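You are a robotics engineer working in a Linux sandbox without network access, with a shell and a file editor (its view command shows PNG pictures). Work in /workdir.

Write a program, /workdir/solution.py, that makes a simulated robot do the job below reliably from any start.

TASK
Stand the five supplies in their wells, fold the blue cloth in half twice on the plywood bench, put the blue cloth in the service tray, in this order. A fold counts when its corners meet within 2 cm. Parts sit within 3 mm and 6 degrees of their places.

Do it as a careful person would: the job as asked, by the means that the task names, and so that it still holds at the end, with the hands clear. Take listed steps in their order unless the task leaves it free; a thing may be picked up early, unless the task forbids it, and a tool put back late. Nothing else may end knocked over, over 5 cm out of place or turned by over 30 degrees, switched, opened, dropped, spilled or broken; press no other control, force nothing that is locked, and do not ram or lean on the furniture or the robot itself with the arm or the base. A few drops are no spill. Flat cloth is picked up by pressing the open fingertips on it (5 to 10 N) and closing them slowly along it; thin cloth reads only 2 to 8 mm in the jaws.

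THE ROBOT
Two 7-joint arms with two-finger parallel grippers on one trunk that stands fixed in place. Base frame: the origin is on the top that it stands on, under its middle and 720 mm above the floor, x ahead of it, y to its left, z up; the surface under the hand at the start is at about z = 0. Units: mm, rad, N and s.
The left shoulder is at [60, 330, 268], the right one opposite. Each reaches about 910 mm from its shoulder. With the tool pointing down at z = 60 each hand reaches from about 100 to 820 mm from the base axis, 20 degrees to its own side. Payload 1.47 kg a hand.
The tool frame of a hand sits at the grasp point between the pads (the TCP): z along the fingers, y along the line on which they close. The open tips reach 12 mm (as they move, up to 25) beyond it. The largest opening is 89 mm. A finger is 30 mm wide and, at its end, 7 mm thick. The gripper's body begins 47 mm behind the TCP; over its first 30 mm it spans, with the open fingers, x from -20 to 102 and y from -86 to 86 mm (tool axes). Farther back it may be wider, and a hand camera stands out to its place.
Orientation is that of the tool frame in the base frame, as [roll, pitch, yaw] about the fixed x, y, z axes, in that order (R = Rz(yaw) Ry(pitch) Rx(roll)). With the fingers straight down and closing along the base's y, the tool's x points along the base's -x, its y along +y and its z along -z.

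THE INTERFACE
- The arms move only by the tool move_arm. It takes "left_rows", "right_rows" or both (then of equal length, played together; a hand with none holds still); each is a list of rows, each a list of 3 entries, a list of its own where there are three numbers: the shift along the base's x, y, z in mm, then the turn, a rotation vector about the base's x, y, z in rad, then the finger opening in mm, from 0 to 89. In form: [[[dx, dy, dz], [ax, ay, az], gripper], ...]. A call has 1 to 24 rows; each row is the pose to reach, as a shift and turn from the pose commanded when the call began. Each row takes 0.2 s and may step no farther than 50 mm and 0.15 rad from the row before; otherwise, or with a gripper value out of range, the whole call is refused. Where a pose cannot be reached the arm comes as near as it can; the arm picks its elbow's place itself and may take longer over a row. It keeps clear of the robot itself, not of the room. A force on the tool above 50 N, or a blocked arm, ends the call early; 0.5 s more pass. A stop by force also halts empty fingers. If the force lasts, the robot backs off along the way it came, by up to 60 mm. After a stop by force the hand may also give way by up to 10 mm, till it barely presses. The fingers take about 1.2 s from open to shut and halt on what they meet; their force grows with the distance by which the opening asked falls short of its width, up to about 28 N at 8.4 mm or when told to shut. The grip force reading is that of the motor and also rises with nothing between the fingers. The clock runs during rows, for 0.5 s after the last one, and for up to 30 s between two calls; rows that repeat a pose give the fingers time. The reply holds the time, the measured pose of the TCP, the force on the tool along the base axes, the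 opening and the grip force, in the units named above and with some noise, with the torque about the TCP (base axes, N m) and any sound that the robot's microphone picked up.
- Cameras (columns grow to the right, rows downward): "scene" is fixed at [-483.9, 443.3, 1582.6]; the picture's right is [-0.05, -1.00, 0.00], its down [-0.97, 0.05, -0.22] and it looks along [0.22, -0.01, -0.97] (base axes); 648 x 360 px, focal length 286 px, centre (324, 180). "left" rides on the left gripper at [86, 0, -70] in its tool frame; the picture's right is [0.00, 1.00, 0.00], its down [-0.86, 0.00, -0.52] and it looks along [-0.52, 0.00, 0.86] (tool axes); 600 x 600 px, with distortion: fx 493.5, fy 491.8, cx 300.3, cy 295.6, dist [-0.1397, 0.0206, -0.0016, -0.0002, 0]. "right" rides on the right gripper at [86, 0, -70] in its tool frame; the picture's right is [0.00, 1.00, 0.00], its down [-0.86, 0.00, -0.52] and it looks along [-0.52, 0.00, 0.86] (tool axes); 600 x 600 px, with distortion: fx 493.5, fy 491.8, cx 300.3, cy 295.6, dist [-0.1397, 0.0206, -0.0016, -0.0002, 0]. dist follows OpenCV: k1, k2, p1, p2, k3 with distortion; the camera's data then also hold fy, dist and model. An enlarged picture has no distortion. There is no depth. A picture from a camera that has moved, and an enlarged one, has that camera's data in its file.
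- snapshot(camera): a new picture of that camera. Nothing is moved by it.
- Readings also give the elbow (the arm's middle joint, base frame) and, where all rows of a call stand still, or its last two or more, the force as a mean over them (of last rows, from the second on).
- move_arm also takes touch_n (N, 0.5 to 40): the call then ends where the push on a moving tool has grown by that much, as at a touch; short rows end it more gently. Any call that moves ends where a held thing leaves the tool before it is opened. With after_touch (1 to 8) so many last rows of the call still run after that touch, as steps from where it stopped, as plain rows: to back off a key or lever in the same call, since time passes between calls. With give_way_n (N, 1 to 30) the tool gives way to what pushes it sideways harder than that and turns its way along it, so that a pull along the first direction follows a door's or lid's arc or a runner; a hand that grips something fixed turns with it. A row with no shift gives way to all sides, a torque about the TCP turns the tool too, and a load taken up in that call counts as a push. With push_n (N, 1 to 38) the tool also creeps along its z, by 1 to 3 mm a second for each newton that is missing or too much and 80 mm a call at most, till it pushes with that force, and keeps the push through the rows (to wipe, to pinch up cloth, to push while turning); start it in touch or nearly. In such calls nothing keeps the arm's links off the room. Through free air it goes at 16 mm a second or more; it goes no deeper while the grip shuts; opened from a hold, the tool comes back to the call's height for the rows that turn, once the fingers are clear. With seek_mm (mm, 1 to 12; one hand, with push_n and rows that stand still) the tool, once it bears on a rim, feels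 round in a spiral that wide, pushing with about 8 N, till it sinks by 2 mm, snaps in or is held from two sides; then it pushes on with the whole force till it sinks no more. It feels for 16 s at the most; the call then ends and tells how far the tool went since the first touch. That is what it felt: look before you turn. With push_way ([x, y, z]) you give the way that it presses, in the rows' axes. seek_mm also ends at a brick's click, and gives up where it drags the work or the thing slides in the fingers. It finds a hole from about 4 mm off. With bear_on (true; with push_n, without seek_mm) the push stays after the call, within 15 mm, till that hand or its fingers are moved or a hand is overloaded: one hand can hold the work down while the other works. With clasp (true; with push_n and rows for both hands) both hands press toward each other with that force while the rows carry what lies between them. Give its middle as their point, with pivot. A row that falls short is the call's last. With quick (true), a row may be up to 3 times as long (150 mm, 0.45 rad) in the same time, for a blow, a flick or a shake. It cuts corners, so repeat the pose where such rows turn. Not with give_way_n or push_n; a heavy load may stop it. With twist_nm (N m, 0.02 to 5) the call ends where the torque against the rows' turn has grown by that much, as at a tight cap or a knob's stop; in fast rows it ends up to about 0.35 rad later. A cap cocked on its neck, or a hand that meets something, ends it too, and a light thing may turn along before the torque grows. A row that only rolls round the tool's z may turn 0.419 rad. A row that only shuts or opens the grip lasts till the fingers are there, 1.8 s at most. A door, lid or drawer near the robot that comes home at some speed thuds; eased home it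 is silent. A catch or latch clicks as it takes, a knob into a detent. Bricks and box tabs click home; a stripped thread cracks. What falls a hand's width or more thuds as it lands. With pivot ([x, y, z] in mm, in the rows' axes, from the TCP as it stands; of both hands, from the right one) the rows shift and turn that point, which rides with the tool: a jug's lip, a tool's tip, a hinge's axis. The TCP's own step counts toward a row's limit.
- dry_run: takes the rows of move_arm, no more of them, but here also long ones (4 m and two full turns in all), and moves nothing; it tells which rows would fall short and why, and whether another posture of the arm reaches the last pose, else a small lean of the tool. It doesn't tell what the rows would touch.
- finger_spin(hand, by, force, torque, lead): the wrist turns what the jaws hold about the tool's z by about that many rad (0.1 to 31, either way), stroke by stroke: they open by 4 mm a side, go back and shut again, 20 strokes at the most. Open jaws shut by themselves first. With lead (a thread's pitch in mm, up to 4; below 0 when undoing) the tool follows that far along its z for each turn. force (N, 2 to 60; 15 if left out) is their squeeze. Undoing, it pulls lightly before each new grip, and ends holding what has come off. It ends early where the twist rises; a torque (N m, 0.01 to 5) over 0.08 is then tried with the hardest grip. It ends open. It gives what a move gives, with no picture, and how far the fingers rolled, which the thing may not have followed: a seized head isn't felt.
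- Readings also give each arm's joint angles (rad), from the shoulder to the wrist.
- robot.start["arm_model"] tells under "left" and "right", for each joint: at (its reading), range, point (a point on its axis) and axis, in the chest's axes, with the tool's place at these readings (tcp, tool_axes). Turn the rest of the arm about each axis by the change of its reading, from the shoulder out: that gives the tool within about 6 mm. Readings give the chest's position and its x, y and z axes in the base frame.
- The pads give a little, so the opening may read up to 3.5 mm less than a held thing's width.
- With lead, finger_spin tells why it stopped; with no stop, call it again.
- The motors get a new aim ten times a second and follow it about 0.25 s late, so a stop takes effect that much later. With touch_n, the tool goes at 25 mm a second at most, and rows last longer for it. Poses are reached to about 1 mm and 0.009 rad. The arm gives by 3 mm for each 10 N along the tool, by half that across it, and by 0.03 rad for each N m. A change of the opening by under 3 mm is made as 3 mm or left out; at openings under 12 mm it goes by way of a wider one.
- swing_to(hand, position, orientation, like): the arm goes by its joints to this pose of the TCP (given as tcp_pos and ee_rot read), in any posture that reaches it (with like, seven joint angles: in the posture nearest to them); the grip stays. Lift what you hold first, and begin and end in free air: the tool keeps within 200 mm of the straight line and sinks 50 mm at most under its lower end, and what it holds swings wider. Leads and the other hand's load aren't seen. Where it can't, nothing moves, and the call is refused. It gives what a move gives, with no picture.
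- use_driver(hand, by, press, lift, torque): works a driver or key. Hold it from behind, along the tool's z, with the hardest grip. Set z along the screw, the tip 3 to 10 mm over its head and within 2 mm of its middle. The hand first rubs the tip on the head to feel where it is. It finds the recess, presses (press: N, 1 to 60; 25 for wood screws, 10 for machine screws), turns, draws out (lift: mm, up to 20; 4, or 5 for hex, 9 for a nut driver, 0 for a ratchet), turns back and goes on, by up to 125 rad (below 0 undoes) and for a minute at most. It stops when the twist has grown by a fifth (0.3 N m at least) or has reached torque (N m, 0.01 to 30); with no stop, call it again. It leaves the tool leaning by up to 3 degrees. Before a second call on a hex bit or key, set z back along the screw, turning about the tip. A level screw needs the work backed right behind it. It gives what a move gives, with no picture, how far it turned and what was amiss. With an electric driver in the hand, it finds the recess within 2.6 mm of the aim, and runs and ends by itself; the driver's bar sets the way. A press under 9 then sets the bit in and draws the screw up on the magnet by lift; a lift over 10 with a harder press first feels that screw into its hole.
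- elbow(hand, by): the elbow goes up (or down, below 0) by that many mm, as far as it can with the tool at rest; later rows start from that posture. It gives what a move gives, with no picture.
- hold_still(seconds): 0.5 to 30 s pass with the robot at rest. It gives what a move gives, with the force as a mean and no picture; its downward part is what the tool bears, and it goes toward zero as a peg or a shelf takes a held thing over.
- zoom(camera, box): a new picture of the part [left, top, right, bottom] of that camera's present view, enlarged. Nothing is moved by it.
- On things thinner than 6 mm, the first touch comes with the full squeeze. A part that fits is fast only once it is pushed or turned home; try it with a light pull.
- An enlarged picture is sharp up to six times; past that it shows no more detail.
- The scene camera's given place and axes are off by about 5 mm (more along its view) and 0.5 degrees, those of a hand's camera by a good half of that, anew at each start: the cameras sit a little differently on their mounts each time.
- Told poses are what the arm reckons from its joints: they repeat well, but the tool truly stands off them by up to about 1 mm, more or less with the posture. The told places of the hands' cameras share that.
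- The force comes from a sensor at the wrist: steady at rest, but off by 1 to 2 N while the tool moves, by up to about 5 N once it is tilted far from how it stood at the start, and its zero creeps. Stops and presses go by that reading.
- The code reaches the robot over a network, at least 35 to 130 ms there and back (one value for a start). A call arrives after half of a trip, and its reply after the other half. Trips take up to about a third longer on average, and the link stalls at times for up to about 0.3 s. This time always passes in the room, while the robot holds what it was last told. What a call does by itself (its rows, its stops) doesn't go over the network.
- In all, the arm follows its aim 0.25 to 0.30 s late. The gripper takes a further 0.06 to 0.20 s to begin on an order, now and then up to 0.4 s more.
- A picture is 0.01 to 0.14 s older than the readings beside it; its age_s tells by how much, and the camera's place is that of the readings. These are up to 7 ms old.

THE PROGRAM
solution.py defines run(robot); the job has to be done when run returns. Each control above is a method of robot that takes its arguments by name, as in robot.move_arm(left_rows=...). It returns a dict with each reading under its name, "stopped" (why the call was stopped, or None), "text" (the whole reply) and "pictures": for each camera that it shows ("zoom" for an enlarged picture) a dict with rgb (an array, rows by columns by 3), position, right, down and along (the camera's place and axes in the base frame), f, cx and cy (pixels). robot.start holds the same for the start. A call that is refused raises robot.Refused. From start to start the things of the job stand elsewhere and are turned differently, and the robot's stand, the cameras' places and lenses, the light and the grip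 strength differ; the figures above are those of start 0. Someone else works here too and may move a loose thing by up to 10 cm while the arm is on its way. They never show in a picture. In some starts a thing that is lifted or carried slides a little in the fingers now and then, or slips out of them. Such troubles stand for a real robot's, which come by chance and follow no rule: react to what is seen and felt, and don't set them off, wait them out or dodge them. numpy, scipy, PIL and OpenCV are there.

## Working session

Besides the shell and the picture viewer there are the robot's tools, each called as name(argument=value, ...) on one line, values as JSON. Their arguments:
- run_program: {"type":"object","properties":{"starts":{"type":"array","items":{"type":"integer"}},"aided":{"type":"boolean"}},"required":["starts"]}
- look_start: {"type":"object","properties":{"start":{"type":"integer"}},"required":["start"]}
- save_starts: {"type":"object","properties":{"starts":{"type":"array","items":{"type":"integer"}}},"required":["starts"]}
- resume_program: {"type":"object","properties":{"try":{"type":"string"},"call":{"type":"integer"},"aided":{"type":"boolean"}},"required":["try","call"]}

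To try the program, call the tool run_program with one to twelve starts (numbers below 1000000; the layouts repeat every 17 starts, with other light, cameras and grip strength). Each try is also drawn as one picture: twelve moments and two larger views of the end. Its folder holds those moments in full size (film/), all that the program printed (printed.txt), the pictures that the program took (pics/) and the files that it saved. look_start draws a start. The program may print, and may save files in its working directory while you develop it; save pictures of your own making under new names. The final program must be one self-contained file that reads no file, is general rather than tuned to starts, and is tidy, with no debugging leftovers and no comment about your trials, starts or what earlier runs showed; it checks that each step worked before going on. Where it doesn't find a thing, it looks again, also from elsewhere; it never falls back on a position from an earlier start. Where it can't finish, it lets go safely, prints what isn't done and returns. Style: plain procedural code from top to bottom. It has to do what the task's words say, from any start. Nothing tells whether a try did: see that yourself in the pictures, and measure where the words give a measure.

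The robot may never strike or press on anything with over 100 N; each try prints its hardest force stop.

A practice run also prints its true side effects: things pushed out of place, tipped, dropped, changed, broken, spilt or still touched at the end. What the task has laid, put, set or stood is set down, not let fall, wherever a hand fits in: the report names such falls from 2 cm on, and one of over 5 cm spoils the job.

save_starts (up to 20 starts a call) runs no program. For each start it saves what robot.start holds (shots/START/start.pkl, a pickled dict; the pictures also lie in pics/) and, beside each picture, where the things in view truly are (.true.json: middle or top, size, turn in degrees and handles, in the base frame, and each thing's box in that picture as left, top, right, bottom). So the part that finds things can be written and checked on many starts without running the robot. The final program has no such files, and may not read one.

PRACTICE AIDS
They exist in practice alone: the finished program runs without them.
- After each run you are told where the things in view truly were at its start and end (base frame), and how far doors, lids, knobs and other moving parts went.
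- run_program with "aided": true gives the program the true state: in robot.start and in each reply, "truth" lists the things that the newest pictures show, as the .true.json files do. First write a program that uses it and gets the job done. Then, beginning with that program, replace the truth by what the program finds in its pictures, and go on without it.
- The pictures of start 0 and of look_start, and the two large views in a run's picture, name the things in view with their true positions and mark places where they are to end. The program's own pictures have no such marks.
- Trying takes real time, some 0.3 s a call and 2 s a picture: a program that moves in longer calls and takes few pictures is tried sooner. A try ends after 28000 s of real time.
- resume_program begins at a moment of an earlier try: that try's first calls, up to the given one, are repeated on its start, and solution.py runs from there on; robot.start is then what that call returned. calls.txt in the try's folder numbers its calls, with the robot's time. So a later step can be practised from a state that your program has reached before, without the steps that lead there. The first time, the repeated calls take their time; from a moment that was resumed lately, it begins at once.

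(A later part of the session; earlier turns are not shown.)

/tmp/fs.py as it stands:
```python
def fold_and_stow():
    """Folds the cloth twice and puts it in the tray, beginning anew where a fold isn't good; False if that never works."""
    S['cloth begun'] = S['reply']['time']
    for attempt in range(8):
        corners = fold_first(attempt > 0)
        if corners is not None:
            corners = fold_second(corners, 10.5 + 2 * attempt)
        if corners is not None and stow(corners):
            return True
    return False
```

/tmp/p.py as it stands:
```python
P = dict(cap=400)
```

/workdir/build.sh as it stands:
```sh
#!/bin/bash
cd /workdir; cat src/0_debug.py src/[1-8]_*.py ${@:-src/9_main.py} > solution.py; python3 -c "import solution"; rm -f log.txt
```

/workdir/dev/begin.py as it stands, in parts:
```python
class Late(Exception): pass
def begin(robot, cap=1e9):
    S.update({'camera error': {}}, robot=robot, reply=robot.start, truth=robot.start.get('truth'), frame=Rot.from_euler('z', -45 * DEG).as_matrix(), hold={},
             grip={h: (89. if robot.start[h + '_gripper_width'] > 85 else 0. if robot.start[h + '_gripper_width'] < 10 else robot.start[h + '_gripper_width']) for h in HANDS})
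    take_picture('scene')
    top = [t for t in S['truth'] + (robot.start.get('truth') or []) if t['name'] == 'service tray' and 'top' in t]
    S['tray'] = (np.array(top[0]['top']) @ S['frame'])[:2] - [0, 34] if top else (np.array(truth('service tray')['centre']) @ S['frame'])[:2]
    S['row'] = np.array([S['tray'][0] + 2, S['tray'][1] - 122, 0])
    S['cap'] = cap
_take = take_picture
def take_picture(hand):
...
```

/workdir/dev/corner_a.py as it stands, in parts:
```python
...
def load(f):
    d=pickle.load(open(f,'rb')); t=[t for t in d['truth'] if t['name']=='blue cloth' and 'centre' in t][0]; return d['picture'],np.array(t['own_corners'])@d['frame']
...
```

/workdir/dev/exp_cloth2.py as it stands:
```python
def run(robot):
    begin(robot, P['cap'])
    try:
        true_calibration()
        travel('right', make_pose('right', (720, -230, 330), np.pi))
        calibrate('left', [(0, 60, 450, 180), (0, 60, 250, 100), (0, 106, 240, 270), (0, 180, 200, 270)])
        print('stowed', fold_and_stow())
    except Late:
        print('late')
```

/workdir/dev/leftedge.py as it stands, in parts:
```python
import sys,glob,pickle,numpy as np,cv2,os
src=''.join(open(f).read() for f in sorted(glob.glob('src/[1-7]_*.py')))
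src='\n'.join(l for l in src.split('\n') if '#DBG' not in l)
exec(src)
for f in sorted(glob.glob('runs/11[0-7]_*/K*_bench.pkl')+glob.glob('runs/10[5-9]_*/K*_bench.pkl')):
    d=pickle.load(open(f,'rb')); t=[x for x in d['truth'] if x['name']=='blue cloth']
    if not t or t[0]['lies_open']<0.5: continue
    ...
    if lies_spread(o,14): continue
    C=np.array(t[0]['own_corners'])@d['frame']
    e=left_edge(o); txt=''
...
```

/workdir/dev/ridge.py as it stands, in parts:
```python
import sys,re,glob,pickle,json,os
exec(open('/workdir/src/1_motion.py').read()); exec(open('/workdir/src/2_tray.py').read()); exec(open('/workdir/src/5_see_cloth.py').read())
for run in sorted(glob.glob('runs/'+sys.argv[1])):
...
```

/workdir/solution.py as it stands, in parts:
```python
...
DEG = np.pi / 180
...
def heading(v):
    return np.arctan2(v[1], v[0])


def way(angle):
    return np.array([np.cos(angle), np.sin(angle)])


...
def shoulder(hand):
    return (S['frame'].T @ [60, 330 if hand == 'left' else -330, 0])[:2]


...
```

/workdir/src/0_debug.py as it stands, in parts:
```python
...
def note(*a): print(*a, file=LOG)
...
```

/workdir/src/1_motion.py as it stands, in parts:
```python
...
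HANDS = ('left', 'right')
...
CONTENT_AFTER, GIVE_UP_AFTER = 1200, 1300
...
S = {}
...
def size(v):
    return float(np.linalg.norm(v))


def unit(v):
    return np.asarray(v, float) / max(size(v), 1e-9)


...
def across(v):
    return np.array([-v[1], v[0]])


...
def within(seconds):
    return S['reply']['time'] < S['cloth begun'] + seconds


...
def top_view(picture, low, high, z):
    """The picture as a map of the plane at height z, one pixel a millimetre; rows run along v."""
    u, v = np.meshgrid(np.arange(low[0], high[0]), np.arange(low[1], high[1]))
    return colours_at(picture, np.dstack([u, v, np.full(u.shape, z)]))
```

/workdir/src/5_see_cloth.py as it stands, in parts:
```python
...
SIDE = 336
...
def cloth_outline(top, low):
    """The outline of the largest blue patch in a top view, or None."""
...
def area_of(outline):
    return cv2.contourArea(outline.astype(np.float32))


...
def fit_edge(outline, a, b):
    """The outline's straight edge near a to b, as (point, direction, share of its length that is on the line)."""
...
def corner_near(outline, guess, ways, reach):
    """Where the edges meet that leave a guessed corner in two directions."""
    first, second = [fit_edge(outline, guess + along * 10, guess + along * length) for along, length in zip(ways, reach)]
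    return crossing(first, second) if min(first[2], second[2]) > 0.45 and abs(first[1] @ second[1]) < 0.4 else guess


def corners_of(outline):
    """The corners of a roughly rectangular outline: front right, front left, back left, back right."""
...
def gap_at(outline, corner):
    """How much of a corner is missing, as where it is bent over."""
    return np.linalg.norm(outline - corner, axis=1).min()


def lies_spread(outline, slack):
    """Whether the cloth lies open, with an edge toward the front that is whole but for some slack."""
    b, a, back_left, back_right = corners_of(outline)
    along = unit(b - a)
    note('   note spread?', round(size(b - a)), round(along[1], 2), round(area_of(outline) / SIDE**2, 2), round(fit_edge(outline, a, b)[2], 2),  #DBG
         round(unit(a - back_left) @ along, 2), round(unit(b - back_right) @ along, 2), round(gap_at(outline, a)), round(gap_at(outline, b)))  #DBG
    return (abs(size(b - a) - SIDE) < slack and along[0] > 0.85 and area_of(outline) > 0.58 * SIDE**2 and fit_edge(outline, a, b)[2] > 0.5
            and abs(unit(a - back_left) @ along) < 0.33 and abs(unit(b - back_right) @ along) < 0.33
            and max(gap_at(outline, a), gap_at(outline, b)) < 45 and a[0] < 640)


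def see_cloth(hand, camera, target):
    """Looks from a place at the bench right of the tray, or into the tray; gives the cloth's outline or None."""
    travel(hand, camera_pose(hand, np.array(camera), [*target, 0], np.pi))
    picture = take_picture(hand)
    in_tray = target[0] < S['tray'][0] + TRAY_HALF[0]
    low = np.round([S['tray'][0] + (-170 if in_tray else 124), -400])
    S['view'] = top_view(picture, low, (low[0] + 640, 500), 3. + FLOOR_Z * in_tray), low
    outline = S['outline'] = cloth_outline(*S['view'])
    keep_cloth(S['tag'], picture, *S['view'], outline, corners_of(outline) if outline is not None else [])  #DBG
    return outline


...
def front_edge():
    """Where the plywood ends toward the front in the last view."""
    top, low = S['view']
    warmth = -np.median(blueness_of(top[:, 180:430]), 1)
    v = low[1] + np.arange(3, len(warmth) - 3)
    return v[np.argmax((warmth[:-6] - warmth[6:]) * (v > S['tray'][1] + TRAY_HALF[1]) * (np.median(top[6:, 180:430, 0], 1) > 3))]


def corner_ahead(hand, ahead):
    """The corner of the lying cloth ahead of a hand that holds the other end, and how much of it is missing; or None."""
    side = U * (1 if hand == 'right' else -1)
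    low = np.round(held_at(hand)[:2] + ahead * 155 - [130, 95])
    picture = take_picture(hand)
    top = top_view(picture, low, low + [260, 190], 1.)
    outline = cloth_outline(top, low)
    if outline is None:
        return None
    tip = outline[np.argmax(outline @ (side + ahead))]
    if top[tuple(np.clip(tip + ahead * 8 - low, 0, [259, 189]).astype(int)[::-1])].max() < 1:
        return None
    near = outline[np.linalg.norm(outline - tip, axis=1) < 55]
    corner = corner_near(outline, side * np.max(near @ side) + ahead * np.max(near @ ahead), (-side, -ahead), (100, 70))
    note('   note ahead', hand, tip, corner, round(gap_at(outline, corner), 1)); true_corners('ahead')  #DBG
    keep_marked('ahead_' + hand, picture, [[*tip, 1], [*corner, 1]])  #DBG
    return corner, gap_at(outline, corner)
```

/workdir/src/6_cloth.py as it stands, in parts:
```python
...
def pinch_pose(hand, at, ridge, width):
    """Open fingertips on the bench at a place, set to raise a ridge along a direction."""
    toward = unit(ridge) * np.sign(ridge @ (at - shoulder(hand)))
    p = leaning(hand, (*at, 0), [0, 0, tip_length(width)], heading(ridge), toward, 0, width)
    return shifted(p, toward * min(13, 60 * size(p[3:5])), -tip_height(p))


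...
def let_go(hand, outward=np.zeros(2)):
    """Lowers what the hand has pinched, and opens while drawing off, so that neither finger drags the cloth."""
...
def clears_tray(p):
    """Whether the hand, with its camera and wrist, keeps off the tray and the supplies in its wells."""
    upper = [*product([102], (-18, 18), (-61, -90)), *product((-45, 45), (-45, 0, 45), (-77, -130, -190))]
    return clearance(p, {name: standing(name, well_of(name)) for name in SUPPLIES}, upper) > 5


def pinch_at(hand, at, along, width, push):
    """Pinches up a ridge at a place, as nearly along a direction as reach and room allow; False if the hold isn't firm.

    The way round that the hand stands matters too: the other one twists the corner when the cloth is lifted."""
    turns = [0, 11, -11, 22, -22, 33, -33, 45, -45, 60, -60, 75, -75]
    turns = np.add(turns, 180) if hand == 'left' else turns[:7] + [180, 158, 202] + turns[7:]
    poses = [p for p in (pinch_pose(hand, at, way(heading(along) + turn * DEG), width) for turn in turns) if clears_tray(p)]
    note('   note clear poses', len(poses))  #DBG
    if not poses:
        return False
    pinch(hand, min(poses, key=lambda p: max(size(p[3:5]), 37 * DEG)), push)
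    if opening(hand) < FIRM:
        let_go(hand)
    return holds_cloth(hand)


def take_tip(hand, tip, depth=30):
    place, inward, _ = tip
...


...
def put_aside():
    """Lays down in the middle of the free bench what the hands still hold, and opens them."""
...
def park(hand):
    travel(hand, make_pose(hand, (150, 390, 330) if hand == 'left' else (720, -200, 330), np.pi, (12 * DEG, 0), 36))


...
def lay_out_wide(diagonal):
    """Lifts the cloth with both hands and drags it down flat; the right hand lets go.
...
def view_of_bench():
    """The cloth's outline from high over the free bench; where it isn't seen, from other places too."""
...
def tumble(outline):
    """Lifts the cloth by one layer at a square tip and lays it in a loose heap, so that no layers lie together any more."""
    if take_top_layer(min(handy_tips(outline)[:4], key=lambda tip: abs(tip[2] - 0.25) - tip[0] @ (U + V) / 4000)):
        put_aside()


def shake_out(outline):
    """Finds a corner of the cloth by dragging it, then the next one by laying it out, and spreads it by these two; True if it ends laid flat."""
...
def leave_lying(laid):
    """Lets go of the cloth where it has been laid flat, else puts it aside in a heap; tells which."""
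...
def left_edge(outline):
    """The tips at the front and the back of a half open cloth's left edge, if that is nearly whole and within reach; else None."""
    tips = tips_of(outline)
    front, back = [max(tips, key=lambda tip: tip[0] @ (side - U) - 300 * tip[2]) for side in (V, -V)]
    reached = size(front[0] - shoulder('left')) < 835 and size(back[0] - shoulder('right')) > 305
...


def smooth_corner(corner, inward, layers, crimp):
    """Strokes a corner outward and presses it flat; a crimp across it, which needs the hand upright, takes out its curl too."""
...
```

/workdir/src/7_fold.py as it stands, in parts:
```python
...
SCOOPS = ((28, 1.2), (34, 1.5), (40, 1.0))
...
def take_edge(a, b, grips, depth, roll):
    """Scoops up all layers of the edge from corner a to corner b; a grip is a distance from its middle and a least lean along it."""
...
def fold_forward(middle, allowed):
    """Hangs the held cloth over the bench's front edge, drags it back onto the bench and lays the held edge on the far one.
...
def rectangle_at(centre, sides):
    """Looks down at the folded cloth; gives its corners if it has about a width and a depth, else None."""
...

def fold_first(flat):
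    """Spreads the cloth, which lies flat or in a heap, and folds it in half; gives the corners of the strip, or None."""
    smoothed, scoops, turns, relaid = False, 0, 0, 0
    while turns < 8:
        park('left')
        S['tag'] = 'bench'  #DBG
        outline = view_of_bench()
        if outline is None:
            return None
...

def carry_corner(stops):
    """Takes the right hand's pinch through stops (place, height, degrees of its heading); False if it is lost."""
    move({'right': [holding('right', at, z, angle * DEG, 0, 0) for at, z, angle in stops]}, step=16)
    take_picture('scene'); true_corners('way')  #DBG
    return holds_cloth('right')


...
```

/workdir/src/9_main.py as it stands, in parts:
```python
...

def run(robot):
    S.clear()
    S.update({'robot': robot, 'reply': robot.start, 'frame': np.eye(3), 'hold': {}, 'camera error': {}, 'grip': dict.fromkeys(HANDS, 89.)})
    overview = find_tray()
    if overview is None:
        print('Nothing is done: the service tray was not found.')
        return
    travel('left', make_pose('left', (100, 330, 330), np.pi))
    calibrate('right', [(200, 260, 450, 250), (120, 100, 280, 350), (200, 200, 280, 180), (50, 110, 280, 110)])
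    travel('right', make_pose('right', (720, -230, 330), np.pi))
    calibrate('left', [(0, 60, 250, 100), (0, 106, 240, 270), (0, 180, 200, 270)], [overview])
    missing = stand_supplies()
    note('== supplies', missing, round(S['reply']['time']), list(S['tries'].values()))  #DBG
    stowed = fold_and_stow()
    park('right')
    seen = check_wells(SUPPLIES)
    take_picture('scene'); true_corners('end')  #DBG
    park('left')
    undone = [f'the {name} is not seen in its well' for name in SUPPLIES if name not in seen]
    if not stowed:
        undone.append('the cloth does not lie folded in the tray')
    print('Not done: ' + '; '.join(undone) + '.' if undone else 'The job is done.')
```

```bash
cd /workdir; python3 - <<'EOF'
p='src/5_see_cloth.py'; s=open(p).read()
a=s.index("def lies_spread("); b=s.index("def see_cloth(")
s=s[:a]+'''def corner_toward(outline, side, ahead):
    """The outline's square corner between two directions, also where its tip is missing."""
    tip = outline[np.argmax(outline @ (side + ahead))]
    near = outline[np.linalg.norm(outline - tip, axis=1) < 55]
    return corner_near(outline, side * np.max(near @ side) + ahead * np.max(near @ ahead), (-side, -ahead), (100, 70))


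def front_corners(outline):
    """The front left and front right corners if the cloth lies open with a whole edge toward the front, else None."""
    right, left, back_left, back_right = corners_of(outline)
    along = unit(right - left)
    a, b = [corner_toward(outline, along * side, across(along)) for side in (-1, 1)]
    note('   note spread?', round(size(b - a)), round(along[1], 2), round(area_of(outline) / SIDE**2, 2), round(fit_edge(outline, a, b)[2], 2),  #DBG
         round(unit(a - back_left) @ along, 2), round(unit(b - back_right) @ along, 2), round(gap_at(outline, a), 1), round(gap_at(outline, b), 1))  #DBG
    whole = abs(size(b - a) - SIDE) < 14 and fit_edge(outline, a, b)[2] > 0.5 and max(gap_at(outline, a), gap_at(outline, b)) < 45
    square = max(abs(unit(a - back_left) @ along), abs(unit(b - back_right) @ along)) < 0.33 and area_of(outline) > 0.58 * SIDE**2
    return (a, b) if whole and square and along[0] > 0.85 and a[0] < 640 else None


'''+s[b:]
old=s[s.index("    near = outline[np.linalg.norm(outline - tip, axis=1) < 55]\n    corner = corner_near"):s.index("    note('   note ahead'")]
s=s.replace(old,"    corner = corner_toward(outline, side, ahead)\n")
open(p,'w').write(s)
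p='src/7_fold.py'; s=open(p).read()
a=s.index("def fold_first("); b=s.index("def carry_corner(")
s=s[:a]+'''def spread(flat):
    """Spreads the cloth, which lies flat or in a heap; gives its outline and its front corners, or None."""
    relaid = 0
    while True:
        park('left')
        S['tag'] = 'bench'  #DBG
        outline = view_of_bench()
        if outline is None:
            return None
        if 'edge' not in S:
            S['edge'] = front_edge()
            S['work'] = np.array([max(S['tray'][0], 345), min(S['edge'], 368)])
        corners = front_corners(outline) if S['missed scoops'] < 4 else None
        if corners is not None:
            return outline, *corners
        if not within(GIVE_UP_AFTER):
            return None
        S['missed scoops'] = 0
        half_open = area_of(outline) > 0.55 * SIDE**2
        ends = left_edge(outline) if half_open and relaid < 2 else None
        note('   note left edge', ends)  #DBG
        if ends is not None:
            flat, relaid = leave_lying(all(map(take_tip, HANDS, ends)) and lay_out_wide(False)), relaid + 1
        elif flat and not half_open:
            tumble(outline)
            flat = False
        else:
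            flat, relaid = shake_out(outline), 0


def fold_first(flat):
    """Spreads the cloth and folds it in half; gives the corners of the strip, or None.

    The front left corner ends on top of both folds. Where it curls up, the cloth is first turned end for end."""
    smoothed, turns, S['missed scoops'] = False, 0, 0
    while turns < 6:
        found = spread(flat)
        if found is None:
            return None
        (outline, a, b), flat = found, True
        bent = [corner for corner in (a, b) if gap_at(outline, corner) > 12]
        if bent and not smoothed:
            for corner in bent:
                smooth_corner(corner, unit(unit(a + b - 2 * corner) - across(unit(b - a))), 1, True)
            smoothed = True
            continue
        curled = turns == 0 and (smoothed or gap_at(outline, a) > 3.5)
        apart = size(b - a) / 2 - 38
        if not take_edge(a, b, {'left': (-apart, 8), 'right': (apart, 0)}, *SCOOPS[S['missed scoops'] % 3]):
            S['missed scoops'] += 1
        elif fold_forward((a + b) / 2, 0 if curled else 14 + 4 * turns):
            park('left')
            S['tag'] = 'folded'  #DBG
            return rectangle_at(np.array([S['work'][0] + 323, S['edge'] - 150]), (SIDE, SIDE / 2))
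        else:
            smoothed, turns = False, turns + 1
    return None


'''+s[b:]
open(p,'w').write(s)
EOF
grep -n "lies_spread" src/*.py dev/begin.py dev/exp_cloth2.py; sed -n '/^def corner_ahead/,$p' src/5_see_cloth.py
cat > dev/front.py <<'EOF'
import sys,glob,pickle,numpy as np,cv2,os
src=''.join(open(f).read() for f in sorted(glob.glob('src/[1-7]_*.py')))
old=open('dev/old/v13/5_see_cloth.py').read(); old=old[old.index('def lies_spread'):old.index('def see_cloth')]
src='\n'.join(l for l in (src+old).split('\n') if '#DBG' not in l)
exec(src)
for f in sorted(glob.glob('runs/11[0-7]_*/K*_bench.pkl')+glob.glob('runs/10[5-9]_*/K*_bench.pkl')):
    d=pickle.load(open(f,'rb')); t=[x for x in d['truth'] if x['name']=='blue cloth']
    S.update(frame=d['frame'],tray=d['tray'])
    low=np.round([d['tray'][0]+124,-400]); o=cloth_outline(top_view(d['picture'],low,(low[0]+640,500),3.),low)
    if o is None or not t: continue
    C=np.array(t[0]['own_corners'])@d['frame']
    was=lies_spread(o,14); now=front_corners(o); b,a=corners_of(o)[:2]
    if not was and now is None: continue
    e=lambda q:round(np.linalg.norm(C[:,:2]-q,axis=1).min())
    if now is None or not was or max(size(now[0]-a),size(now[1]-b))>1.5:
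        print(f[5:-10].replace('_start','/'),'was',was,e(a),e(b),round(gap_at(o,a),1),'now',now and (e(now[0]),e(now[1]),round(gap_at(o,now[0]),1),round(gap_at(o,now[1]),1)))
    else: print('.',end='')
EOF
python3 dev/front.py
```

```text
def corner_ahead(hand, ahead):
    """The corner of the lying cloth ahead of a hand that holds the other end, and how much of it is missing; or None."""
    side = U * (1 if hand == 'right' else -1)
    low = np.round(held_at(hand)[:2] + ahead * 155 - [130, 95])
    picture = take_picture(hand)
    top = top_view(picture, low, low + [260, 190], 1.)
    outline = cloth_outline(top, low)
    if outline is None:
        return None
    tip = outline[np.argmax(outline @ (side + ahead))]
    if top[tuple(np.clip(tip + ahead * 8 - low, 0, [259, 189]).astype(int)[::-1])].max() < 1:
        return None
    corner = corner_toward(outline, side, ahead)
    note('   note ahead', hand, tip, corner, round(gap_at(outline, corner), 1)); true_corners('ahead')  #DBG
    keep_marked('ahead_' + hand, picture, [[*tip, 1], [*corner, 1]])  #DBG
    return corner, gap_at(outline, corner)
107/67/K10 was True 44 1 22.6 now (51, 1, np.float64(29.1), np.float64(2.0))
......107/75/K15 was False 4 29 0.8 now (4, 2, np.float64(0.6), np.float64(2.3))
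....107/83/K10 was True 31 2 15.8 now (24, 2, np.float64(9.2), np.float64(1.1))
107/83/K11 was True 18 3 10.9 now (17, 3, np.float64(8.9), np.float64(0.5))
108/84/K10 was True 30 2 16.3 now (27, 2, np.float64(13.4), np.float64(2.8))
..108/86/K10 was True 3 3 3.5 now (3, 1, np.float64(3.9), np.float64(0.9))
108/87/K09 was True 37 4 21.7 now (31, 4, np.float64(15.7), np.float64(1.0))
.108/90/K10 was True 48 2 23.6 now (54, 2, np.float64(29.6), np.float64(0.7))
108/90/K11 was True 7 2 1.1 now (8, 2, np.float64(1.6), np.float64(0.7))
....115/101/K111 was True 53 1 25.8 now (58, 1, np.float64(31.3), np.float64(2.5))
115/101/K112 was True 7 1 4.0 now (5, 0, np.float64(1.8), np.float64(2.1))
...115/104/K53 was True 4 1 5.1 now (5, 1, np.float64(6.6), np.float64(1.0))
.115/106/K41 was True 45 0 41.1 now None
.115/107/K30 was True 25 3 16.3 now (21, 3, np.float64(12.1), np.float64(0.3))
115/107/K31 was True 3 3 2.0 now None
....115/110/K51 was True 7 1 4.5 now (7, 1, np.float64(4.5), np.float64(2.4))
.....116/115/K14 was True 3 4 2.5 now (2, 3, np.float64(1.3), np.float64(1.5))
....116/121/K16 was True 27 3 14.8 now (24, 3, np.float64(11.6), np.float64(0.2))
116/121/K17 was True 4 2 2.1 now (2, 2, np.float64(0.1), np.float64(0.2))
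.116/122/K14 was True 45 4 22.7 now (51, 4, np.float64(28.4), np.float64(1.3))
116/122/K15 was True 2 3 1.9 now (2, 3, np.float64(0.6), np.float64(0.2))
116/123/K13 was True 42 5 23.5 now (46, 5, np.float64(27.9), np.float64(1.3))
116/123/K14 was True 5 4 2.4 now (3, 4, np.float64(0.4), np.float64(1.0))
......117/132/K23 was False 1 92 1.4 now (1, 8, np.float64(1.9), np.float64(7.3))
.
```

```bash
cd /workdir; python3 - <<'EOF'
p='src/5_see_cloth.py'; s=open(p).read()
s=s.replace("    a, b = [corner_toward(outline, along * side, across(along)) for side in (-1, 1)]\n",
"    nearby = [corner_toward(outline, along * side, across(along)) for side in (-1, 1)]\n    a, b = [fitted if size(fitted - near) < 20 else near for fitted, near in zip((left, right), nearby)]\n")
s=s.replace("whole = abs(size(b - a) - SIDE) < 14 and","whole = 319 < size(b - a) < 350 and")
open(p,'w').write(s)
s=open('src/9_main.py').read()
open('/tmp/fs.py','w').write(s[:s.index('def run(')])
s=open('dev/begin.py').read()
if '_call = call' not in s:
    s=s.replace("_take = take_picture","""_call = call
def call(control, **arguments):
    if S['reply']['time'] > S.get('cap', 1e9): raise Late()
    return _call(control, **arguments)
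_take = take_picture""")
    open('dev/begin.py','w').write(s)
EOF
python3 dev/front.py; echo 'P = dict(cap=425)' > /tmp/p.py; ./build.sh /tmp/p.py /tmp/fs.py dev/begin.py dev/exp_cloth2.py; python3 dev/undef.py solution.py | grep -v -i unused; mkdir -p dev/old/v14; cp src/*.py dev/old/v14/; sed -n '/^def take_tip/,/^def raise_elbow/p;/^def lay_out_wide/,/^def smooth_corner/p' src/6_cloth.py
```

```text
.......107/75/K15 was False 4 29 0.8 now (4, 2, np.float64(0.8), np.float64(2.3))
.........................115/106/K41 was True 45 0 41.1 now None
...............................117/132/K23 was False 1 92 1.4 now (1, 8, np.float64(1.4), np.float64(7.3))
.def take_tip(hand, tip, depth=30):
    place, inward, _ = tip
    return any(pinch_at(hand, place + inward * (depth + more), inward, 36, push) for more, push in ((0, 8), (-11, 10), (8, 12)))


def take_top_layer(tip):
    """Takes only the uppermost layer near a square tip, by narrow pinches of the right hand beside its edges."""
    place, inward, _ = tip
    for side, distance, width in ((-1, 62, 20), (1, 62, 23), (0, 30, 20), (-1, 100, 28), (1, 100, 34)):
        if holds_cloth('right'):
            let_go('right')
        along = way(heading(inward) - side * 45 * DEG)
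        if pinch_at('right', place + along * distance + across(along) * side * 21, along, width, 12) and opening('right') < TWO_LAYERS:
            break
    return holds_cloth('right')


def raise_elbow():
def lay_out_wide(diagonal):
    """Lifts the cloth with both hands and drags it down flat; the right hand lets go.

    Held by a diagonal, it is laid forward as a triangle; held by one edge, it is drawn back over the bench's front edge.
    False if a hand loses it or can't go on."""
    tray_u, edge, start = S['tray'][0], S['edge'], held_at('left')[:2]
    line, yaws = held_at('right')[:2] - start, np.array([pose(hand)[5] for hand in HANDS])
    span = size(line) + (np.clip(400 - size(line), 0, 15) if diagonal else -2)
    middle = np.array([tray_u + 165, edge - 130])

    def pair(left, z, angle, yaws=(np.pi, np.pi)):
        return {'left': carrying('left', left, z, yaws[0], 14), 'right': carrying('right', left + way(angle) * span, z, yaws[1])}
    if not move_pairs([pair(start + (middle - start) * s, z, heading(line) * (1 - s) - 25 * DEG * s, yaws + (np.pi - yaws) * s)
                       for s, z in ((0, 100), (0.33, 230), (0.66, 330), (1, 380))], 45):
        return False
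    note('   note span', round(size(line)), round(span), opening('left'), opening('right'))  #DBG
    raise_elbow()
    if diagonal:
        end, ahead, ends = np.array([max(tray_u + 190, 510), edge - 25]), way(68 * DEG), (158 * DEG, 158 * DEG)
        laid = move_pairs([pair(end - ahead * s, z, -22 * DEG, ends) for s, z in ((350, 310), (345, 275), (220, 205), (60, 45), (0, 8))])
    else:
        ahead, ends = -V, (215 * DEG, 145 * DEG)
        laid = (move_pairs([pair(np.array([tray_u + min(190, 485 - span), edge + 40]), z, 0) for z in (380, 200, 55)], 45)
                and move_pairs([pair(S['work'] + [205, -back], z, 0, ends) for back, z in ((140, 50), (320, 45), (305, 8))]))
    if laid:
        let_go('right', ahead)
    return laid


def next_tip(outline):
    """The tip that is most likely the next corner, anticlockwise, after the one in the left hand."""
    hold = held_at('left')[:2]
    tips = [tip for tip in tips_of(outline) if size(tip[0] - hold) > 200 and 305 < size(tip[0] - shoulder('right')) < 850]
    ring = [tip for tip in tips if 262 < size(tip[0] - hold) < 340]
    next_ones = [tip for tip in ring if across(tip[0] - hold) @ (outline.mean(0) - hold) > 0]
    return min(next_ones or ring or tips, key=lambda tip: tip[2], default=None)


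def view_of_bench():
    """The cloth's outline from high over the free bench; where it isn't seen, from other places too."""
    for offset in ((365, 55), (300, -130), (500, 100)):
        outline = look_at_cloth(S['tray'] + offset, 590)
        if outline is not None:
            return outline
    return None


def handy_tips(outline):
    return sorted(tips_of(outline), key=lambda tip: not 400 < size(tip[0] - shoulder('right')) < 760)


def tumble(outline):
    """Lifts the cloth by one layer at a square tip and lays it in a loose heap, so that no layers lie together any more."""
    if take_top_layer(min(handy_tips(outline)[:4], key=lambda tip: abs(tip[2] - 0.25) - tip[0] @ (U + V) / 4000)):
        put_aside()


def shake_out(outline):
    """Finds a corner of the cloth by dragging it, then the next one by laying it out, and spreads it by these two; True if it ends laid flat."""
    corner = drag_out() if any(take_tip('right', tip) for tip in handy_tips(outline)[:2]) else None
    laid = corner is not None and take_tip('left', corner) and lay_out_wide(True)
    for _ in range(2):
        S['tag'] = 'wide'  #DBG
        outline = view_of_bench() if laid else None
        tip = None if outline is None else next_tip(outline)
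        if tip is None or not (take_tip('right', tip, 38) and opening('right') < TWO_LAYERS or take_top_layer(tip)):
            break
        diagonal = size(held_at('right')[:2] - held_at('left')[:2]) > 337
        laid = lay_out_wide(diagonal)
        if not diagonal:
            break
    return leave_lying(laid)


def leave_lying(laid):
    """Lets go of the cloth where it has been laid flat, else puts it aside in a heap; tells which."""
    if laid:
        let_go('left')
    else:
        put_aside()
    return laid


def left_edge(outline):
    """The tips at the front and the back of a half open cloth's left edge, if that is nearly whole and within reach; else None."""
    tips = tips_of(outline)
    front, back = [max(tips, key=lambda tip: tip[0] @ (side - U) - 300 * tip[2]) for side in (V, -V)]
    reached = size(front[0] - shoulder('left')) < 835 and size(back[0] - shoulder('right')) > 305
    return (front, back) if reached and 256 < size(front[0] - back[0]) < 350 else None


def smooth_corner(corner, inward, layers, crimp):
```

```bash
cd /workdir; python3 - <<'EOF'
p='src/6_cloth.py'; s=open(p).read()
s=s.replace('''    poses = [p for p in (pinch_pose(hand, at, way(heading(along) + turn * DEG), width) for turn in turns) if clears_tray(p)]
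''','''    poses = [pinch_pose(hand, at, way(heading(along) + turn * DEG), width) for turn in turns]
    poses = [p for p in poses if 6 * DEG < p[5] - heading(at - shoulder(hand)) < 320 * DEG and clears_tray(p)]
''')
s=s.replace('''    if laid:
        let_go('left')
    else:
        put_aside()
    return laid
''','''    if not laid:
        put_aside()
    elif S['grip']['left'] == 0:
        let_go('left')
    return laid
''')
open(p,'w').write(s)
p='src/7_fold.py'; s=open(p).read()
s=s.replace("flat, relaid = leave_lying(all(map(take_tip, HANDS, ends)) and lay_out_wide(False)), relaid + 1","taken = take_tip('left', ends[0]) and take_tip('right', ends[1])\n            flat, relaid = leave_lying(not taken or lay_out_wide(False)), relaid + 1")
open(p,'w').write(s)
EOF
./build.sh /tmp/p.py /tmp/fs.py dev/begin.py dev/exp_cloth2.py; python3 dev/undef.py solution.py | grep -v -i unused; cp src/*.py dev/old/v14/; sed -n '/^def spread/,/^def carry_corner/p' src/7_fold.py; cat dev/begin.py | head -20
```

```text
def spread(flat):
    """Spreads the cloth, which lies flat or in a heap; gives its outline and its front corners, or None."""
    relaid = 0
    while True:
        park('left')
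        S['tag'] = 'bench'  #DBG
        outline = view_of_bench()
        if outline is None:
            return None
        if 'edge' not in S:
            S['edge'] = front_edge()
            S['work'] = np.array([max(S['tray'][0], 345), min(S['edge'], 368)])
        corners = front_corners(outline) if S['missed scoops'] < 4 else None
        if corners is not None:
            return outline, *corners
        if not within(GIVE_UP_AFTER):
            return None
        S['missed scoops'] = 0
        half_open = area_of(outline) > 0.55 * SIDE**2
        ends = left_edge(outline) if half_open and relaid < 2 else None
        note('   note left edge', ends)  #DBG
        if ends is not None:
            taken = take_tip('left', ends[0]) and take_tip('right', ends[1])
            flat, relaid = leave_lying(not taken or lay_out_wide(False)), relaid + 1
        elif flat and not half_open:
            tumble(outline)
            flat = False
        else:
            flat, relaid = shake_out(outline), 0


def fold_first(flat):
    """Spreads the cloth and folds it in half; gives the corners of the strip, or None.

    The front left corner ends on top of both folds. Where it curls up, the cloth is first turned end for end."""
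    smoothed, turns, S['missed scoops'] = False, 0, 0
    while turns < 6:
        found = spread(flat)
        if found is None:
            return None
        (outline, a, b), flat = found, True
        bent = [corner for corner in (a, b) if gap_at(outline, corner) > 12]
        if bent and not smoothed:
            for corner in bent:
                smooth_corner(corner, unit(unit(a + b - 2 * corner) - across(unit(b - a))), 1, True)
            smoothed = True
            continue
        curled = turns == 0 and (smoothed or gap_at(outline, a) > 3.5)
        apart = size(b - a) / 2 - 38
        if not take_edge(a, b, {'left': (-apart, 8), 'right': (apart, 0)}, *SCOOPS[S['missed scoops'] % 3]):
            S['missed scoops'] += 1
        elif fold_forward((a + b) / 2, 0 if curled else 14 + 4 * turns):
            park('left')
            S['tag'] = 'folded'  #DBG
            return rectangle_at(np.array([S['work'][0] + 323, S['edge'] - 150]), (SIDE, SIDE / 2))
        else:
            smoothed, turns = False, turns + 1
    return None


def carry_corner(stops):


class Late(Exception): pass
def begin(robot, cap=1e9):
    S.update({'camera error': {}}, robot=robot, reply=robot.start, truth=robot.start.get('truth'), frame=Rot.from_euler('z', -45 * DEG).as_matrix(), hold={},
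             grip={h: (89. if robot.start[h + '_gripper_width'] > 85 else 0. if robot.start[h + '_gripper_width'] < 10 else robot.start[h + '_gripper_width']) for h in HANDS})
    take_picture('scene')
    top = [t for t in S['truth'] + (robot.start.get('truth') or []) if t['name'] == 'service tray' and 'top' in t]
    S['tray'] = (np.array(top[0]['top']) @ S['frame'])[:2] - [0, 34] if top else (np.array(truth('service tray')['centre']) @ S['frame'])[:2]
    S['row'] = np.array([S['tray'][0] + 2, S['tray'][1] - 122, 0])
    S['cap'] = cap
_call = call
def call(control, **arguments):
    if S['reply']['time'] > S.get('cap', 1e9): raise Late()
    return _call(control, **arguments)
_take = take_picture
def take_picture(hand):
    if S['reply']['time'] > S.get('cap', 1e9): raise Late()
    return _take(hand)
def true_calibration(hand='right'):
```

run_program(starts=[113,116,119,122,125,126,129,130,132,133,134,135], aided=true)

```text
start 113: the program ran to its end; ended at 426 s after 172 calls; force stops 0; side effects: screen cloth is still touched; picture: runs/118_start113/film.png
truly, at the start (base frame, mm): contact spray can middle [71.0, -66.0, 19.0], turned -42.0 degrees; flux bottle middle [118.0, 129.0, 47.0], turned -110.0 degrees; paste jar middle [223.0, 145.0, 36.0], turned 16.0 degrees; blue cloth middle [559.0, -481.0, 20.0], its own corners [[606.0, -585.0, 5.0], [625.0, -489.0, 1.0], [538.0, -397.0, 1.0], [461.0, -554.0, 1.0]], 21% lying open; plywood bench top [99.0, -184.0, 0.0], turned 135.0 degrees; service tray top [335.0, -117.0, 4.0], turned 135.0 degrees; service tray middle [311.0, -141.0, 15.0], turned 135.0 degrees
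truly, at the end (base frame, mm): contact spray can middle [71.0, -66.0, 19.0], turned -42.0 degrees; flux bottle middle [118.0, 129.0, 47.0], turned -110.0 degrees; paste jar middle [223.0, 145.0, 36.0], turned 16.0 degrees; blue cloth middle [661.0, -301.0, 8.0], its own corners [[587.0, -105.0, 1.0], [617.0, -259.0, 3.0], [771.0, -517.0, 17.0], [610.0, -253.0, 1.0]], 27% lying open; plywood bench top [99.0, -184.0, 0.0], turned 135.0 degrees; service tray top [335.0, -117.0, 4.0], turned 135.0 degrees; service tray middle [311.0, -141.0, 15.0], turned 135.0 degrees
late

start 116: the program ran to its end; ended at 427 s after 192 calls; force stops 0; side effects: screen cloth is still touched; picture: runs/118_start116/film.png
truly, at the start (base frame, mm): contact spray can middle [157.0, 104.0, 62.0], turned -57.0 degrees; flux bottle middle [98.0, 209.0, 16.0], turned 49.0 degrees; solder tube middle [200.0, 25.0, 47.0], turned -42.0 degrees; glue tube middle [56.0, 154.0, 10.0], turned -132.0 degrees; paste jar middle [220.0, 148.0, 36.0], turned 100.0 degrees; blue cloth middle [617.0, -517.0, 19.0], its own corners [[632.0, -637.0, 8.0], [692.0, -576.0, 1.0], [607.0, -435.0, 1.0], [550.0, -588.0, 10.0]], 22% lying open; plywood bench top [99.0, -184.0, 0.0], turned 135.0 degrees; service tray top [335.0, -117.0, 4.0], turned 135.0 degrees; service tray middle [311.0, -141.0, 15.0], turned 135.0 degrees
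truly, at the end (base frame, mm): contact spray can middle [157.0, 104.0, 62.0], turned -57.0 degrees; flux bottle middle [98.0, 209.0, 16.0], turned 49.0 degrees; solder tube middle [200.0, 25.0, 47.0], turned -42.0 degrees; glue tube middle [56.0, 154.0, 10.0], turned -132.0 degrees; paste jar middle [220.0, 148.0, 36.0], turned 100.0 degrees; blue cloth middle [347.0, -117.0, 9.0], its own corners [[452.0, -162.0, 9.0], [450.0, -161.0, 7.0], [446.0, -165.0, 5.0], [442.0, -158.0, 19.0]], 25% lying open; plywood bench top [99.0, -184.0, 0.0], turned 135.0 degrees; service tray top [335.0, -117.0, 4.0], turned 135.0 degrees; service tray middle [311.0, -141.0, 15.0], turned 135.0 degrees; supplies mat middle [169.0, 67.0, 6.0], turned 139.0 degrees
late

start 119: the program ran to its end; ended at 420 s after 194 calls; force stops 0; side effects: none; picture: runs/118_start119/film.png
truly, at the start (base frame, mm): contact spray can middle [162.0, -55.0, 62.0], turned 104.0 degrees; flux bottle middle [249.0, 13.0, 47.0], turned -58.0 degrees; solder tube middle [131.0, 18.0, 47.0], turned -116.0 degrees; glue tube middle [242.0, 77.0, 42.0], turned 148.0 degrees; paste jar middle [175.0, 136.0, 36.0], turned -151.0 degrees; blue cloth middle [616.0, -557.0, 20.0], its own corners [[680.0, -662.0, 4.0], [686.0, -559.0, 2.0], [576.0, -476.0, 1.0], [577.0, -641.0, 5.0]], 24% lying open; plywood bench top [134.0, -219.0, 0.0], turned 135.0 degrees; service tray top [370.0, -153.0, 4.0], turned 135.0 degrees; service tray middle [346.0, -177.0, 15.0], turned 135.0 degrees; supplies mat middle [203.0, 25.0, 6.0], turned 136.0 degrees
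truly, at the end (base frame, mm): contact spray can middle [162.0, -55.0, 62.0], turned 104.0 degrees; flux bottle middle [249.0, 13.0, 47.0], turned -58.0 degrees; solder tube middle [131.0, 18.0, 47.0], turned -116.0 degrees; glue tube middle [242.0, 77.0, 42.0], turned 148.0 degrees; blue cloth middle [366.0, -167.0, 9.0], its own corners [[475.0, -199.0, 7.0], [474.0, -198.0, 16.0], [471.0, -202.0, 16.0], [468.0, -207.0, 5.0]], 25% lying open; plywood bench top [134.0, -219.0, 0.0], turned 135.0 degrees; service tray top [370.0, -153.0, 4.0], turned 135.0 degrees; service tray middle [346.0, -177.0, 15.0], turned 135.0 degrees; supplies mat middle [203.0, 25.0, 6.0], turned 136.0 degrees
stowed True

start 122: the program ran to its end; ended at 425 s after 173 calls; force stops 0; side effects: screen cloth is still touched; picture: runs/118_start122/film.png
truly, at the start (base frame, mm): contact spray can middle [182.0, -20.0, 62.0], turned 41.0 degrees; flux bottle middle [325.0, 113.0, 16.0], turned 134.0 degrees; solder tube middle [167.0, 37.0, 47.0], turned -2.0 degrees; paste jar middle [181.0, 157.0, 36.0], turned 10.0 degrees; blue cloth middle [650.0, -525.0, 22.0], its own corners [[656.0, -648.0, 17.0], [724.0, -587.0, 17.0], [642.0, -451.0, 2.0], [537.0, -532.0, 1.0]], 21% lying open; service tray top [370.0, -153.0, 4.0], turned 135.0 degrees; service tray middle [346.0, -177.0, 15.0], turned 135.0 degrees; supplies mat middle [184.0, 44.0, 6.0], turned 134.0 degrees
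truly, at the end (base frame, mm): contact spray can middle [182.0, -20.0, 62.0], turned 41.0 degrees; flux bottle middle [325.0, 113.0, 16.0], turned 134.0 degrees; solder tube middle [167.0, 37.0, 47.0], turned -2.0 degrees; paste jar middle [181.0, 157.0, 36.0], turned 10.0 degrees; blue cloth middle [675.0, -337.0, 6.0], its own corners [[482.0, -413.0, 1.0], [740.0, -513.0, 1.0], [690.0, -269.0, 4.0], [624.0, -180.0, 1.0]], 63% lying open; plywood bench top [134.0, -219.0, 0.0], turned 135.0 degrees; service tray top [370.0, -153.0, 4.0], turned 135.0 degrees; service tray middle [346.0, -177.0, 15.0], turned 135.0 degrees
late

start 125: the program ran to its end; ended at 425 s after 185 calls; force stops 0; side effects: screen cloth is still touched; picture: runs/118_start125/film.png
truly, at the start (base frame, mm): contact spray can middle [184.0, 59.0, 62.0], turned 41.0 degrees; flux bottle middle [196.0, -39.0, 47.0], turned -137.0 degrees; solder tube middle [183.0, 159.0, 47.0], turned -149.0 degrees; paste jar middle [240.0, 6.0, 36.0], turned -123.0 degrees; blue cloth middle [583.0, -537.0, 22.0], its own corners [[600.0, -658.0, 1.0], [649.0, -555.0, 1.0], [581.0, -459.0, 1.0], [526.0, -615.0, 2.0]], 22% lying open; plywood bench top [134.0, -219.0, 0.0], turned 135.0 degrees; service tray top [370.0, -153.0, 4.0], turned 135.0 degrees; service tray middle [346.0, -177.0, 15.0], turned 135.0 degrees; supplies mat middle [198.0, 42.0, 6.0], turned 134.0 degrees
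truly, at the end (base frame, mm): contact spray can middle [184.0, 59.0, 62.0], turned 41.0 degrees; flux bottle middle [196.0, -39.0, 47.0], turned -137.0 degrees; paste jar middle [240.0, 6.0, 36.0], turned -123.0 degrees; blue cloth middle [625.0, -281.0, 5.0], its own corners [[723.0, -285.0, 11.0], [737.0, -260.0, 1.0], [732.0, -295.0, 3.0], [722.0, -279.0, 7.0]], 26% lying open; plywood bench top [134.0, -219.0, 0.0], turned 135.0 degrees; service tray top [370.0, -153.0, 4.0], turned 135.0 degrees; service tray middle [346.0, -177.0, 15.0], turned 135.0 degrees; supplies mat middle [198.0, 42.0, 6.0], turned 134.0 degrees
late

start 126: the program ran to its end; ended at 389 s after 180 calls; force stops 0; side effects: none; picture: runs/118_start126/film.png
truly, at the start (base frame, mm): contact spray can middle [141.0, -39.0, 62.0], turned -34.0 degrees; paste jar middle [233.0, 48.0, 36.0], turned 19.0 degrees; blue cloth middle [528.0, -497.0, 20.0], its own corners [[628.0, -580.0, 9.0], [605.0, -502.0, 1.0], [489.0, -401.0, 1.0], [509.0, -562.0, 26.0]], 24% lying open; plywood bench top [99.0, -184.0, 0.0], turned 135.0 degrees; service tray top [335.0, -117.0, 4.0], turned 135.0 degrees; service tray middle [311.0, -141.0, 15.0], turned 135.0 degrees
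truly, at the end (base frame, mm): contact spray can middle [141.0, -39.0, 62.0], turned -34.0 degrees; solder tube middle [122.0, 40.0, 47.0], turned 132.0 degrees; paste jar middle [233.0, 48.0, 36.0], turned 19.0 degrees; blue cloth middle [335.0, -129.0, 8.0], its own corners [[446.0, -151.0, 9.0], [442.0, -145.0, 20.0], [441.0, -150.0, 20.0], [443.0, -154.0, 7.0]], 26% lying open; service tray top [335.0, -117.0, 4.0], turned 135.0 degrees; service tray middle [311.0, -141.0, 15.0], turned 135.0 degrees; supplies mat middle [163.0, 76.0, 6.0], turned 132.0 degrees
stowed True

start 129: the program ran to its end; ended at 425 s after 177 calls; force stops 0; side effects: screen cloth is still touched; picture: runs/118_start129/film.png
truly, at the start (base frame, mm): contact spray can middle [208.0, 76.0, 62.0], turned 38.0 degrees; flux bottle middle [143.0, 117.0, 47.0], turned -117.0 degrees; solder tube middle [121.0, -48.0, 12.0], turned 123.0 degrees; paste jar middle [297.0, 72.0, 36.0], turned -89.0 degrees; blue cloth middle [633.0, -511.0, 19.0], its own corners [[647.0, -644.0, 1.0], [702.0, -546.0, 2.0], [656.0, -405.0, 1.0], [554.0, -566.0, 1.0]], 27% lying open; plywood bench top [134.0, -219.0, 0.0], turned 135.0 degrees; service tray top [370.0, -153.0, 4.0], turned 135.0 degrees; service tray middle [346.0, -177.0, 15.0], turned 135.0 degrees; supplies mat middle [210.0, 62.0, 6.0], turned 123.0 degrees
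truly, at the end (base frame, mm): contact spray can middle [208.0, 76.0, 62.0], turned 38.0 degrees; solder tube middle [121.0, -48.0, 12.0], turned 123.0 degrees; blue cloth middle [599.0, -414.0, 281.0], its own corners [[554.0, -416.0, 143.0], [650.0, -628.0, 364.0], [600.0, -411.0, 132.0], [561.0, -224.0, 342.0]], 19% lying open; plywood bench top [134.0, -219.0, 0.0], turned 135.0 degrees; service tray top [370.0, -153.0, 4.0], turned 135.0 degrees; service tray middle [346.0, -177.0, 15.0], turned 135.0 degrees
late

start 130: the program ran to its end; ended at 419 s after 193 calls; force stops 0; side effects: none; picture: runs/118_start130/film.png
truly, at the start (base frame, mm): contact spray can middle [71.0, -66.0, 19.0], turned -42.0 degrees; flux bottle middle [118.0, 129.0, 47.0], turned -110.0 degrees; paste jar middle [223.0, 145.0, 36.0], turned 16.0 degrees; blue cloth middle [559.0, -481.0, 20.0], its own corners [[606.0, -585.0, 5.0], [625.0, -489.0, 1.0], [538.0, -397.0, 1.0], [461.0, -554.0, 1.0]], 21% lying open; plywood bench top [99.0, -184.0, 0.0], turned 135.0 degrees; service tray top [335.0, -117.0, 4.0], turned 135.0 degrees; service tray middle [311.0, -141.0, 15.0], turned 135.0 degrees
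truly, at the end (base frame, mm): contact spray can middle [71.0, -66.0, 19.0], turned -42.0 degrees; flux bottle middle [118.0, 129.0, 47.0], turned -110.0 degrees; glue tube middle [190.0, 49.0, 42.0], turned -32.0 degrees; paste jar middle [223.0, 145.0, 36.0], turned 16.0 degrees; blue cloth middle [331.0, -131.0, 8.0], its own corners [[443.0, -156.0, 9.0], [443.0, -153.0, 13.0], [437.0, -154.0, 16.0], [435.0, -167.0, 5.0]], 26% lying open; service tray top [335.0, -117.0, 4.0], turned 135.0 degrees; service tray middle [311.0, -142.0, 15.0], turned 135.0 degrees; supplies mat middle [145.0, 99.0, 6.0], turned 138.0 degrees
stowed True

start 132: the program ran to its end; ended at 346 s after 158 calls; force stops 0; side effects: none; picture: runs/118_start132/film.png
truly, at the start (base frame, mm): contact spray can middle [101.0, 124.0, 62.0], turned 129.0 degrees; flux bottle middle [318.0, 120.0, 16.0], turned 134.0 degrees; solder tube middle [179.0, -13.0, 47.0], turned -146.0 degrees; paste jar middle [223.0, 130.0, 36.0], turned 120.0 degrees; blue cloth middle [591.0, -548.0, 19.0], its own corners [[650.0, -647.0, 12.0], [660.0, -549.0, 1.0], [571.0, -490.0, 1.0], [484.0, -640.0, 1.0]], 23% lying open; plywood bench top [99.0, -184.0, 0.0], turned 135.0 degrees; service tray top [335.0, -117.0, 4.0], turned 135.0 degrees; service tray middle [311.0, -141.0, 15.0], turned 135.0 degrees; supplies mat middle [160.0, 68.0, 6.0], turned 134.0 degrees
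truly, at the end (base frame, mm): flux bottle middle [318.0, 120.0, 16.0], turned 134.0 degrees; solder tube middle [179.0, -13.0, 47.0], turned -146.0 degrees; glue tube middle [150.0, 64.0, 42.0], turned -146.0 degrees; paste jar middle [223.0, 130.0, 36.0], turned 120.0 degrees; blue cloth middle [332.0, -108.0, 8.0], its own corners [[443.0, -112.0, 8.0], [433.0, -96.0, 15.0], [446.0, -101.0, 17.0], [447.0, -106.0, 14.0]], 26% lying open; plywood bench top [99.0, -184.0, 0.0], turned 135.0 degrees; service tray top [335.0, -117.0, 4.0], turned 135.0 degrees; service tray middle [311.0, -141.0, 15.0], turned 135.0 degrees; supplies mat middle [160.0, 68.0, 6.0], turned 134.0 degrees
stowed True

start 133: the program ran to its end; ended at 327 s after 155 calls; force stops 0; side effects: none; picture: runs/118_start133/film.png
truly, at the start (base frame, mm): contact spray can middle [157.0, 104.0, 62.0], turned -57.0 degrees; flux bottle middle [98.0, 209.0, 16.0], turned 49.0 degrees; paste jar middle [220.0, 148.0, 36.0], turned 100.0 degrees; blue cloth middle [617.0, -517.0, 19.0], its own corners [[632.0, -637.0, 8.0], [692.0, -576.0, 1.0], [607.0, -435.0, 1.0], [550.0, -588.0, 10.0]], 22% lying open; plywood bench top [99.0, -184.0, 0.0], turned 135.0 degrees; service tray top [335.0, -117.0, 4.0], turned 135.0 degrees; service tray middle [311.0, -141.0, 15.0], turned 135.0 degrees; supplies mat middle [169.0, 67.0, 6.0], turned 139.0 degrees
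truly, at the end (base frame, mm): contact spray can middle [157.0, 104.0, 62.0], turned -57.0 degrees; flux bottle middle [98.0, 209.0, 16.0], turned 49.0 degrees; solder tube middle [200.0, 25.0, 47.0], turned -42.0 degrees; paste jar middle [220.0, 148.0, 36.0], turned 100.0 degrees; blue cloth middle [330.0, -118.0, 8.0], its own corners [[440.0, -127.0, 5.0], [435.0, -119.0, 17.0], [444.0, -123.0, 9.0], [442.0, -119.0, 7.0]], 25% lying open; plywood bench top [99.0, -184.0, 0.0], turned 135.0 degrees; service tray top [335.0, -117.0, 4.0], turned 135.0 degrees; service tray middle [311.0, -141.0, 15.0], turned 135.0 degrees; supplies mat middle [169.0, 67.0, 6.0], turned 139.0 degrees
stowed True

start 134: the program ran to its end; ended at 428 s after 188 calls; force stops 0; side effects: screen cloth is still touched; picture: runs/118_start134/film.png
truly, at the start (base frame, mm): contact spray can middle [216.0, 65.0, 62.0], turned -113.0 degrees; flux bottle middle [114.0, 159.0, 47.0], turned 14.0 degrees; solder tube middle [125.0, 67.0, 47.0], turned 105.0 degrees; glue tube middle [171.0, 123.0, 42.0], turned 141.0 degrees; paste jar middle [237.0, 149.0, 36.0], turned 62.0 degrees; blue cloth middle [558.0, -431.0, 22.0], its own corners [[617.0, -528.0, 10.0], [620.0, -424.0, 1.0], [548.0, -343.0, 1.0], [523.0, -533.0, 2.0]], 20% lying open; plywood bench top [134.0, -149.0, 0.0], turned 135.0 degrees; service tray top [371.0, -82.0, 4.0], turned 135.0 degrees; service tray middle [346.0, -106.0, 15.0], turned 135.0 degrees; supplies mat middle [197.0, 119.0, 6.0], turned 135.0 degrees
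truly, at the end (base frame, mm): contact spray can middle [216.0, 65.0, 62.0], turned -113.0 degrees; solder tube middle [125.0, 67.0, 47.0], turned 105.0 degrees; blue cloth middle [595.0, -292.0, 11.0], its own corners [[646.0, -366.0, 1.0], [644.0, -246.0, 5.0], [700.0, -244.0, 3.0], [606.0, -352.0, 1.0]], 21% lying open; plywood bench top [134.0, -149.0, 0.0], turned 135.0 degrees; service tray top [371.0, -82.0, 4.0], turned 135.0 degrees; service tray middle [346.0, -106.0, 15.0], turned 135.0 degrees; supplies mat middle [197.0, 119.0, 6.0], turned 135.0 degrees
late

start 135: the program ran to its end; ended at 411 s after 191 calls; force stops 1, the hardest at 50 N; side effects: none; picture: runs/118_start135/film.png
truly, at the start (base frame, mm): contact spray can middle [105.0, 81.0, 62.0], turned 27.0 degrees; flux bottle middle [42.0, 166.0, 16.0], turned -135.0 degrees; solder tube middle [160.0, 126.0, 47.0], turned -121.0 degrees; glue tube middle [288.0, 50.0, 42.0], turned 33.0 degrees; paste jar middle [122.0, -2.0, 36.0], turned 180.0 degrees; blue cloth middle [528.0, -562.0, 21.0], its own corners [[617.0, -645.0, 7.0], [604.0, -563.0, 1.0], [470.0, -484.0, 1.0], [511.0, -646.0, 1.0]], 21% lying open; plywood bench top [99.0, -184.0, 0.0], turned 135.0 degrees; service tray top [335.0, -117.0, 4.0], turned 135.0 degrees; service tray middle [311.0, -141.0, 15.0], turned 135.0 degrees; supplies mat middle [170.0, 71.0, 6.0], turned 135.0 degrees
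truly, at the end (base frame, mm): contact spray can middle [105.0, 81.0, 62.0], turned 27.0 degrees; glue tube middle [288.0, 50.0, 42.0], turned 33.0 degrees; paste jar middle [122.0, -2.0, 36.0], turned 180.0 degrees; blue cloth middle [333.0, -134.0, 8.0], its own corners [[442.0, -162.0, 10.0], [437.0, -166.0, 22.0], [437.0, -164.0, 22.0], [440.0, -162.0, 8.0]], 25% lying open; plywood bench top [99.0, -184.0, 0.0], turned 135.0 degrees; service tray top [335.0, -117.0, 4.0], turned 135.0 degrees; service tray middle [311.0, -141.0, 15.0], turned 135.0 degrees; supplies mat middle [170.0, 71.0, 6.0], turned 135.0 degrees
stowed True
```

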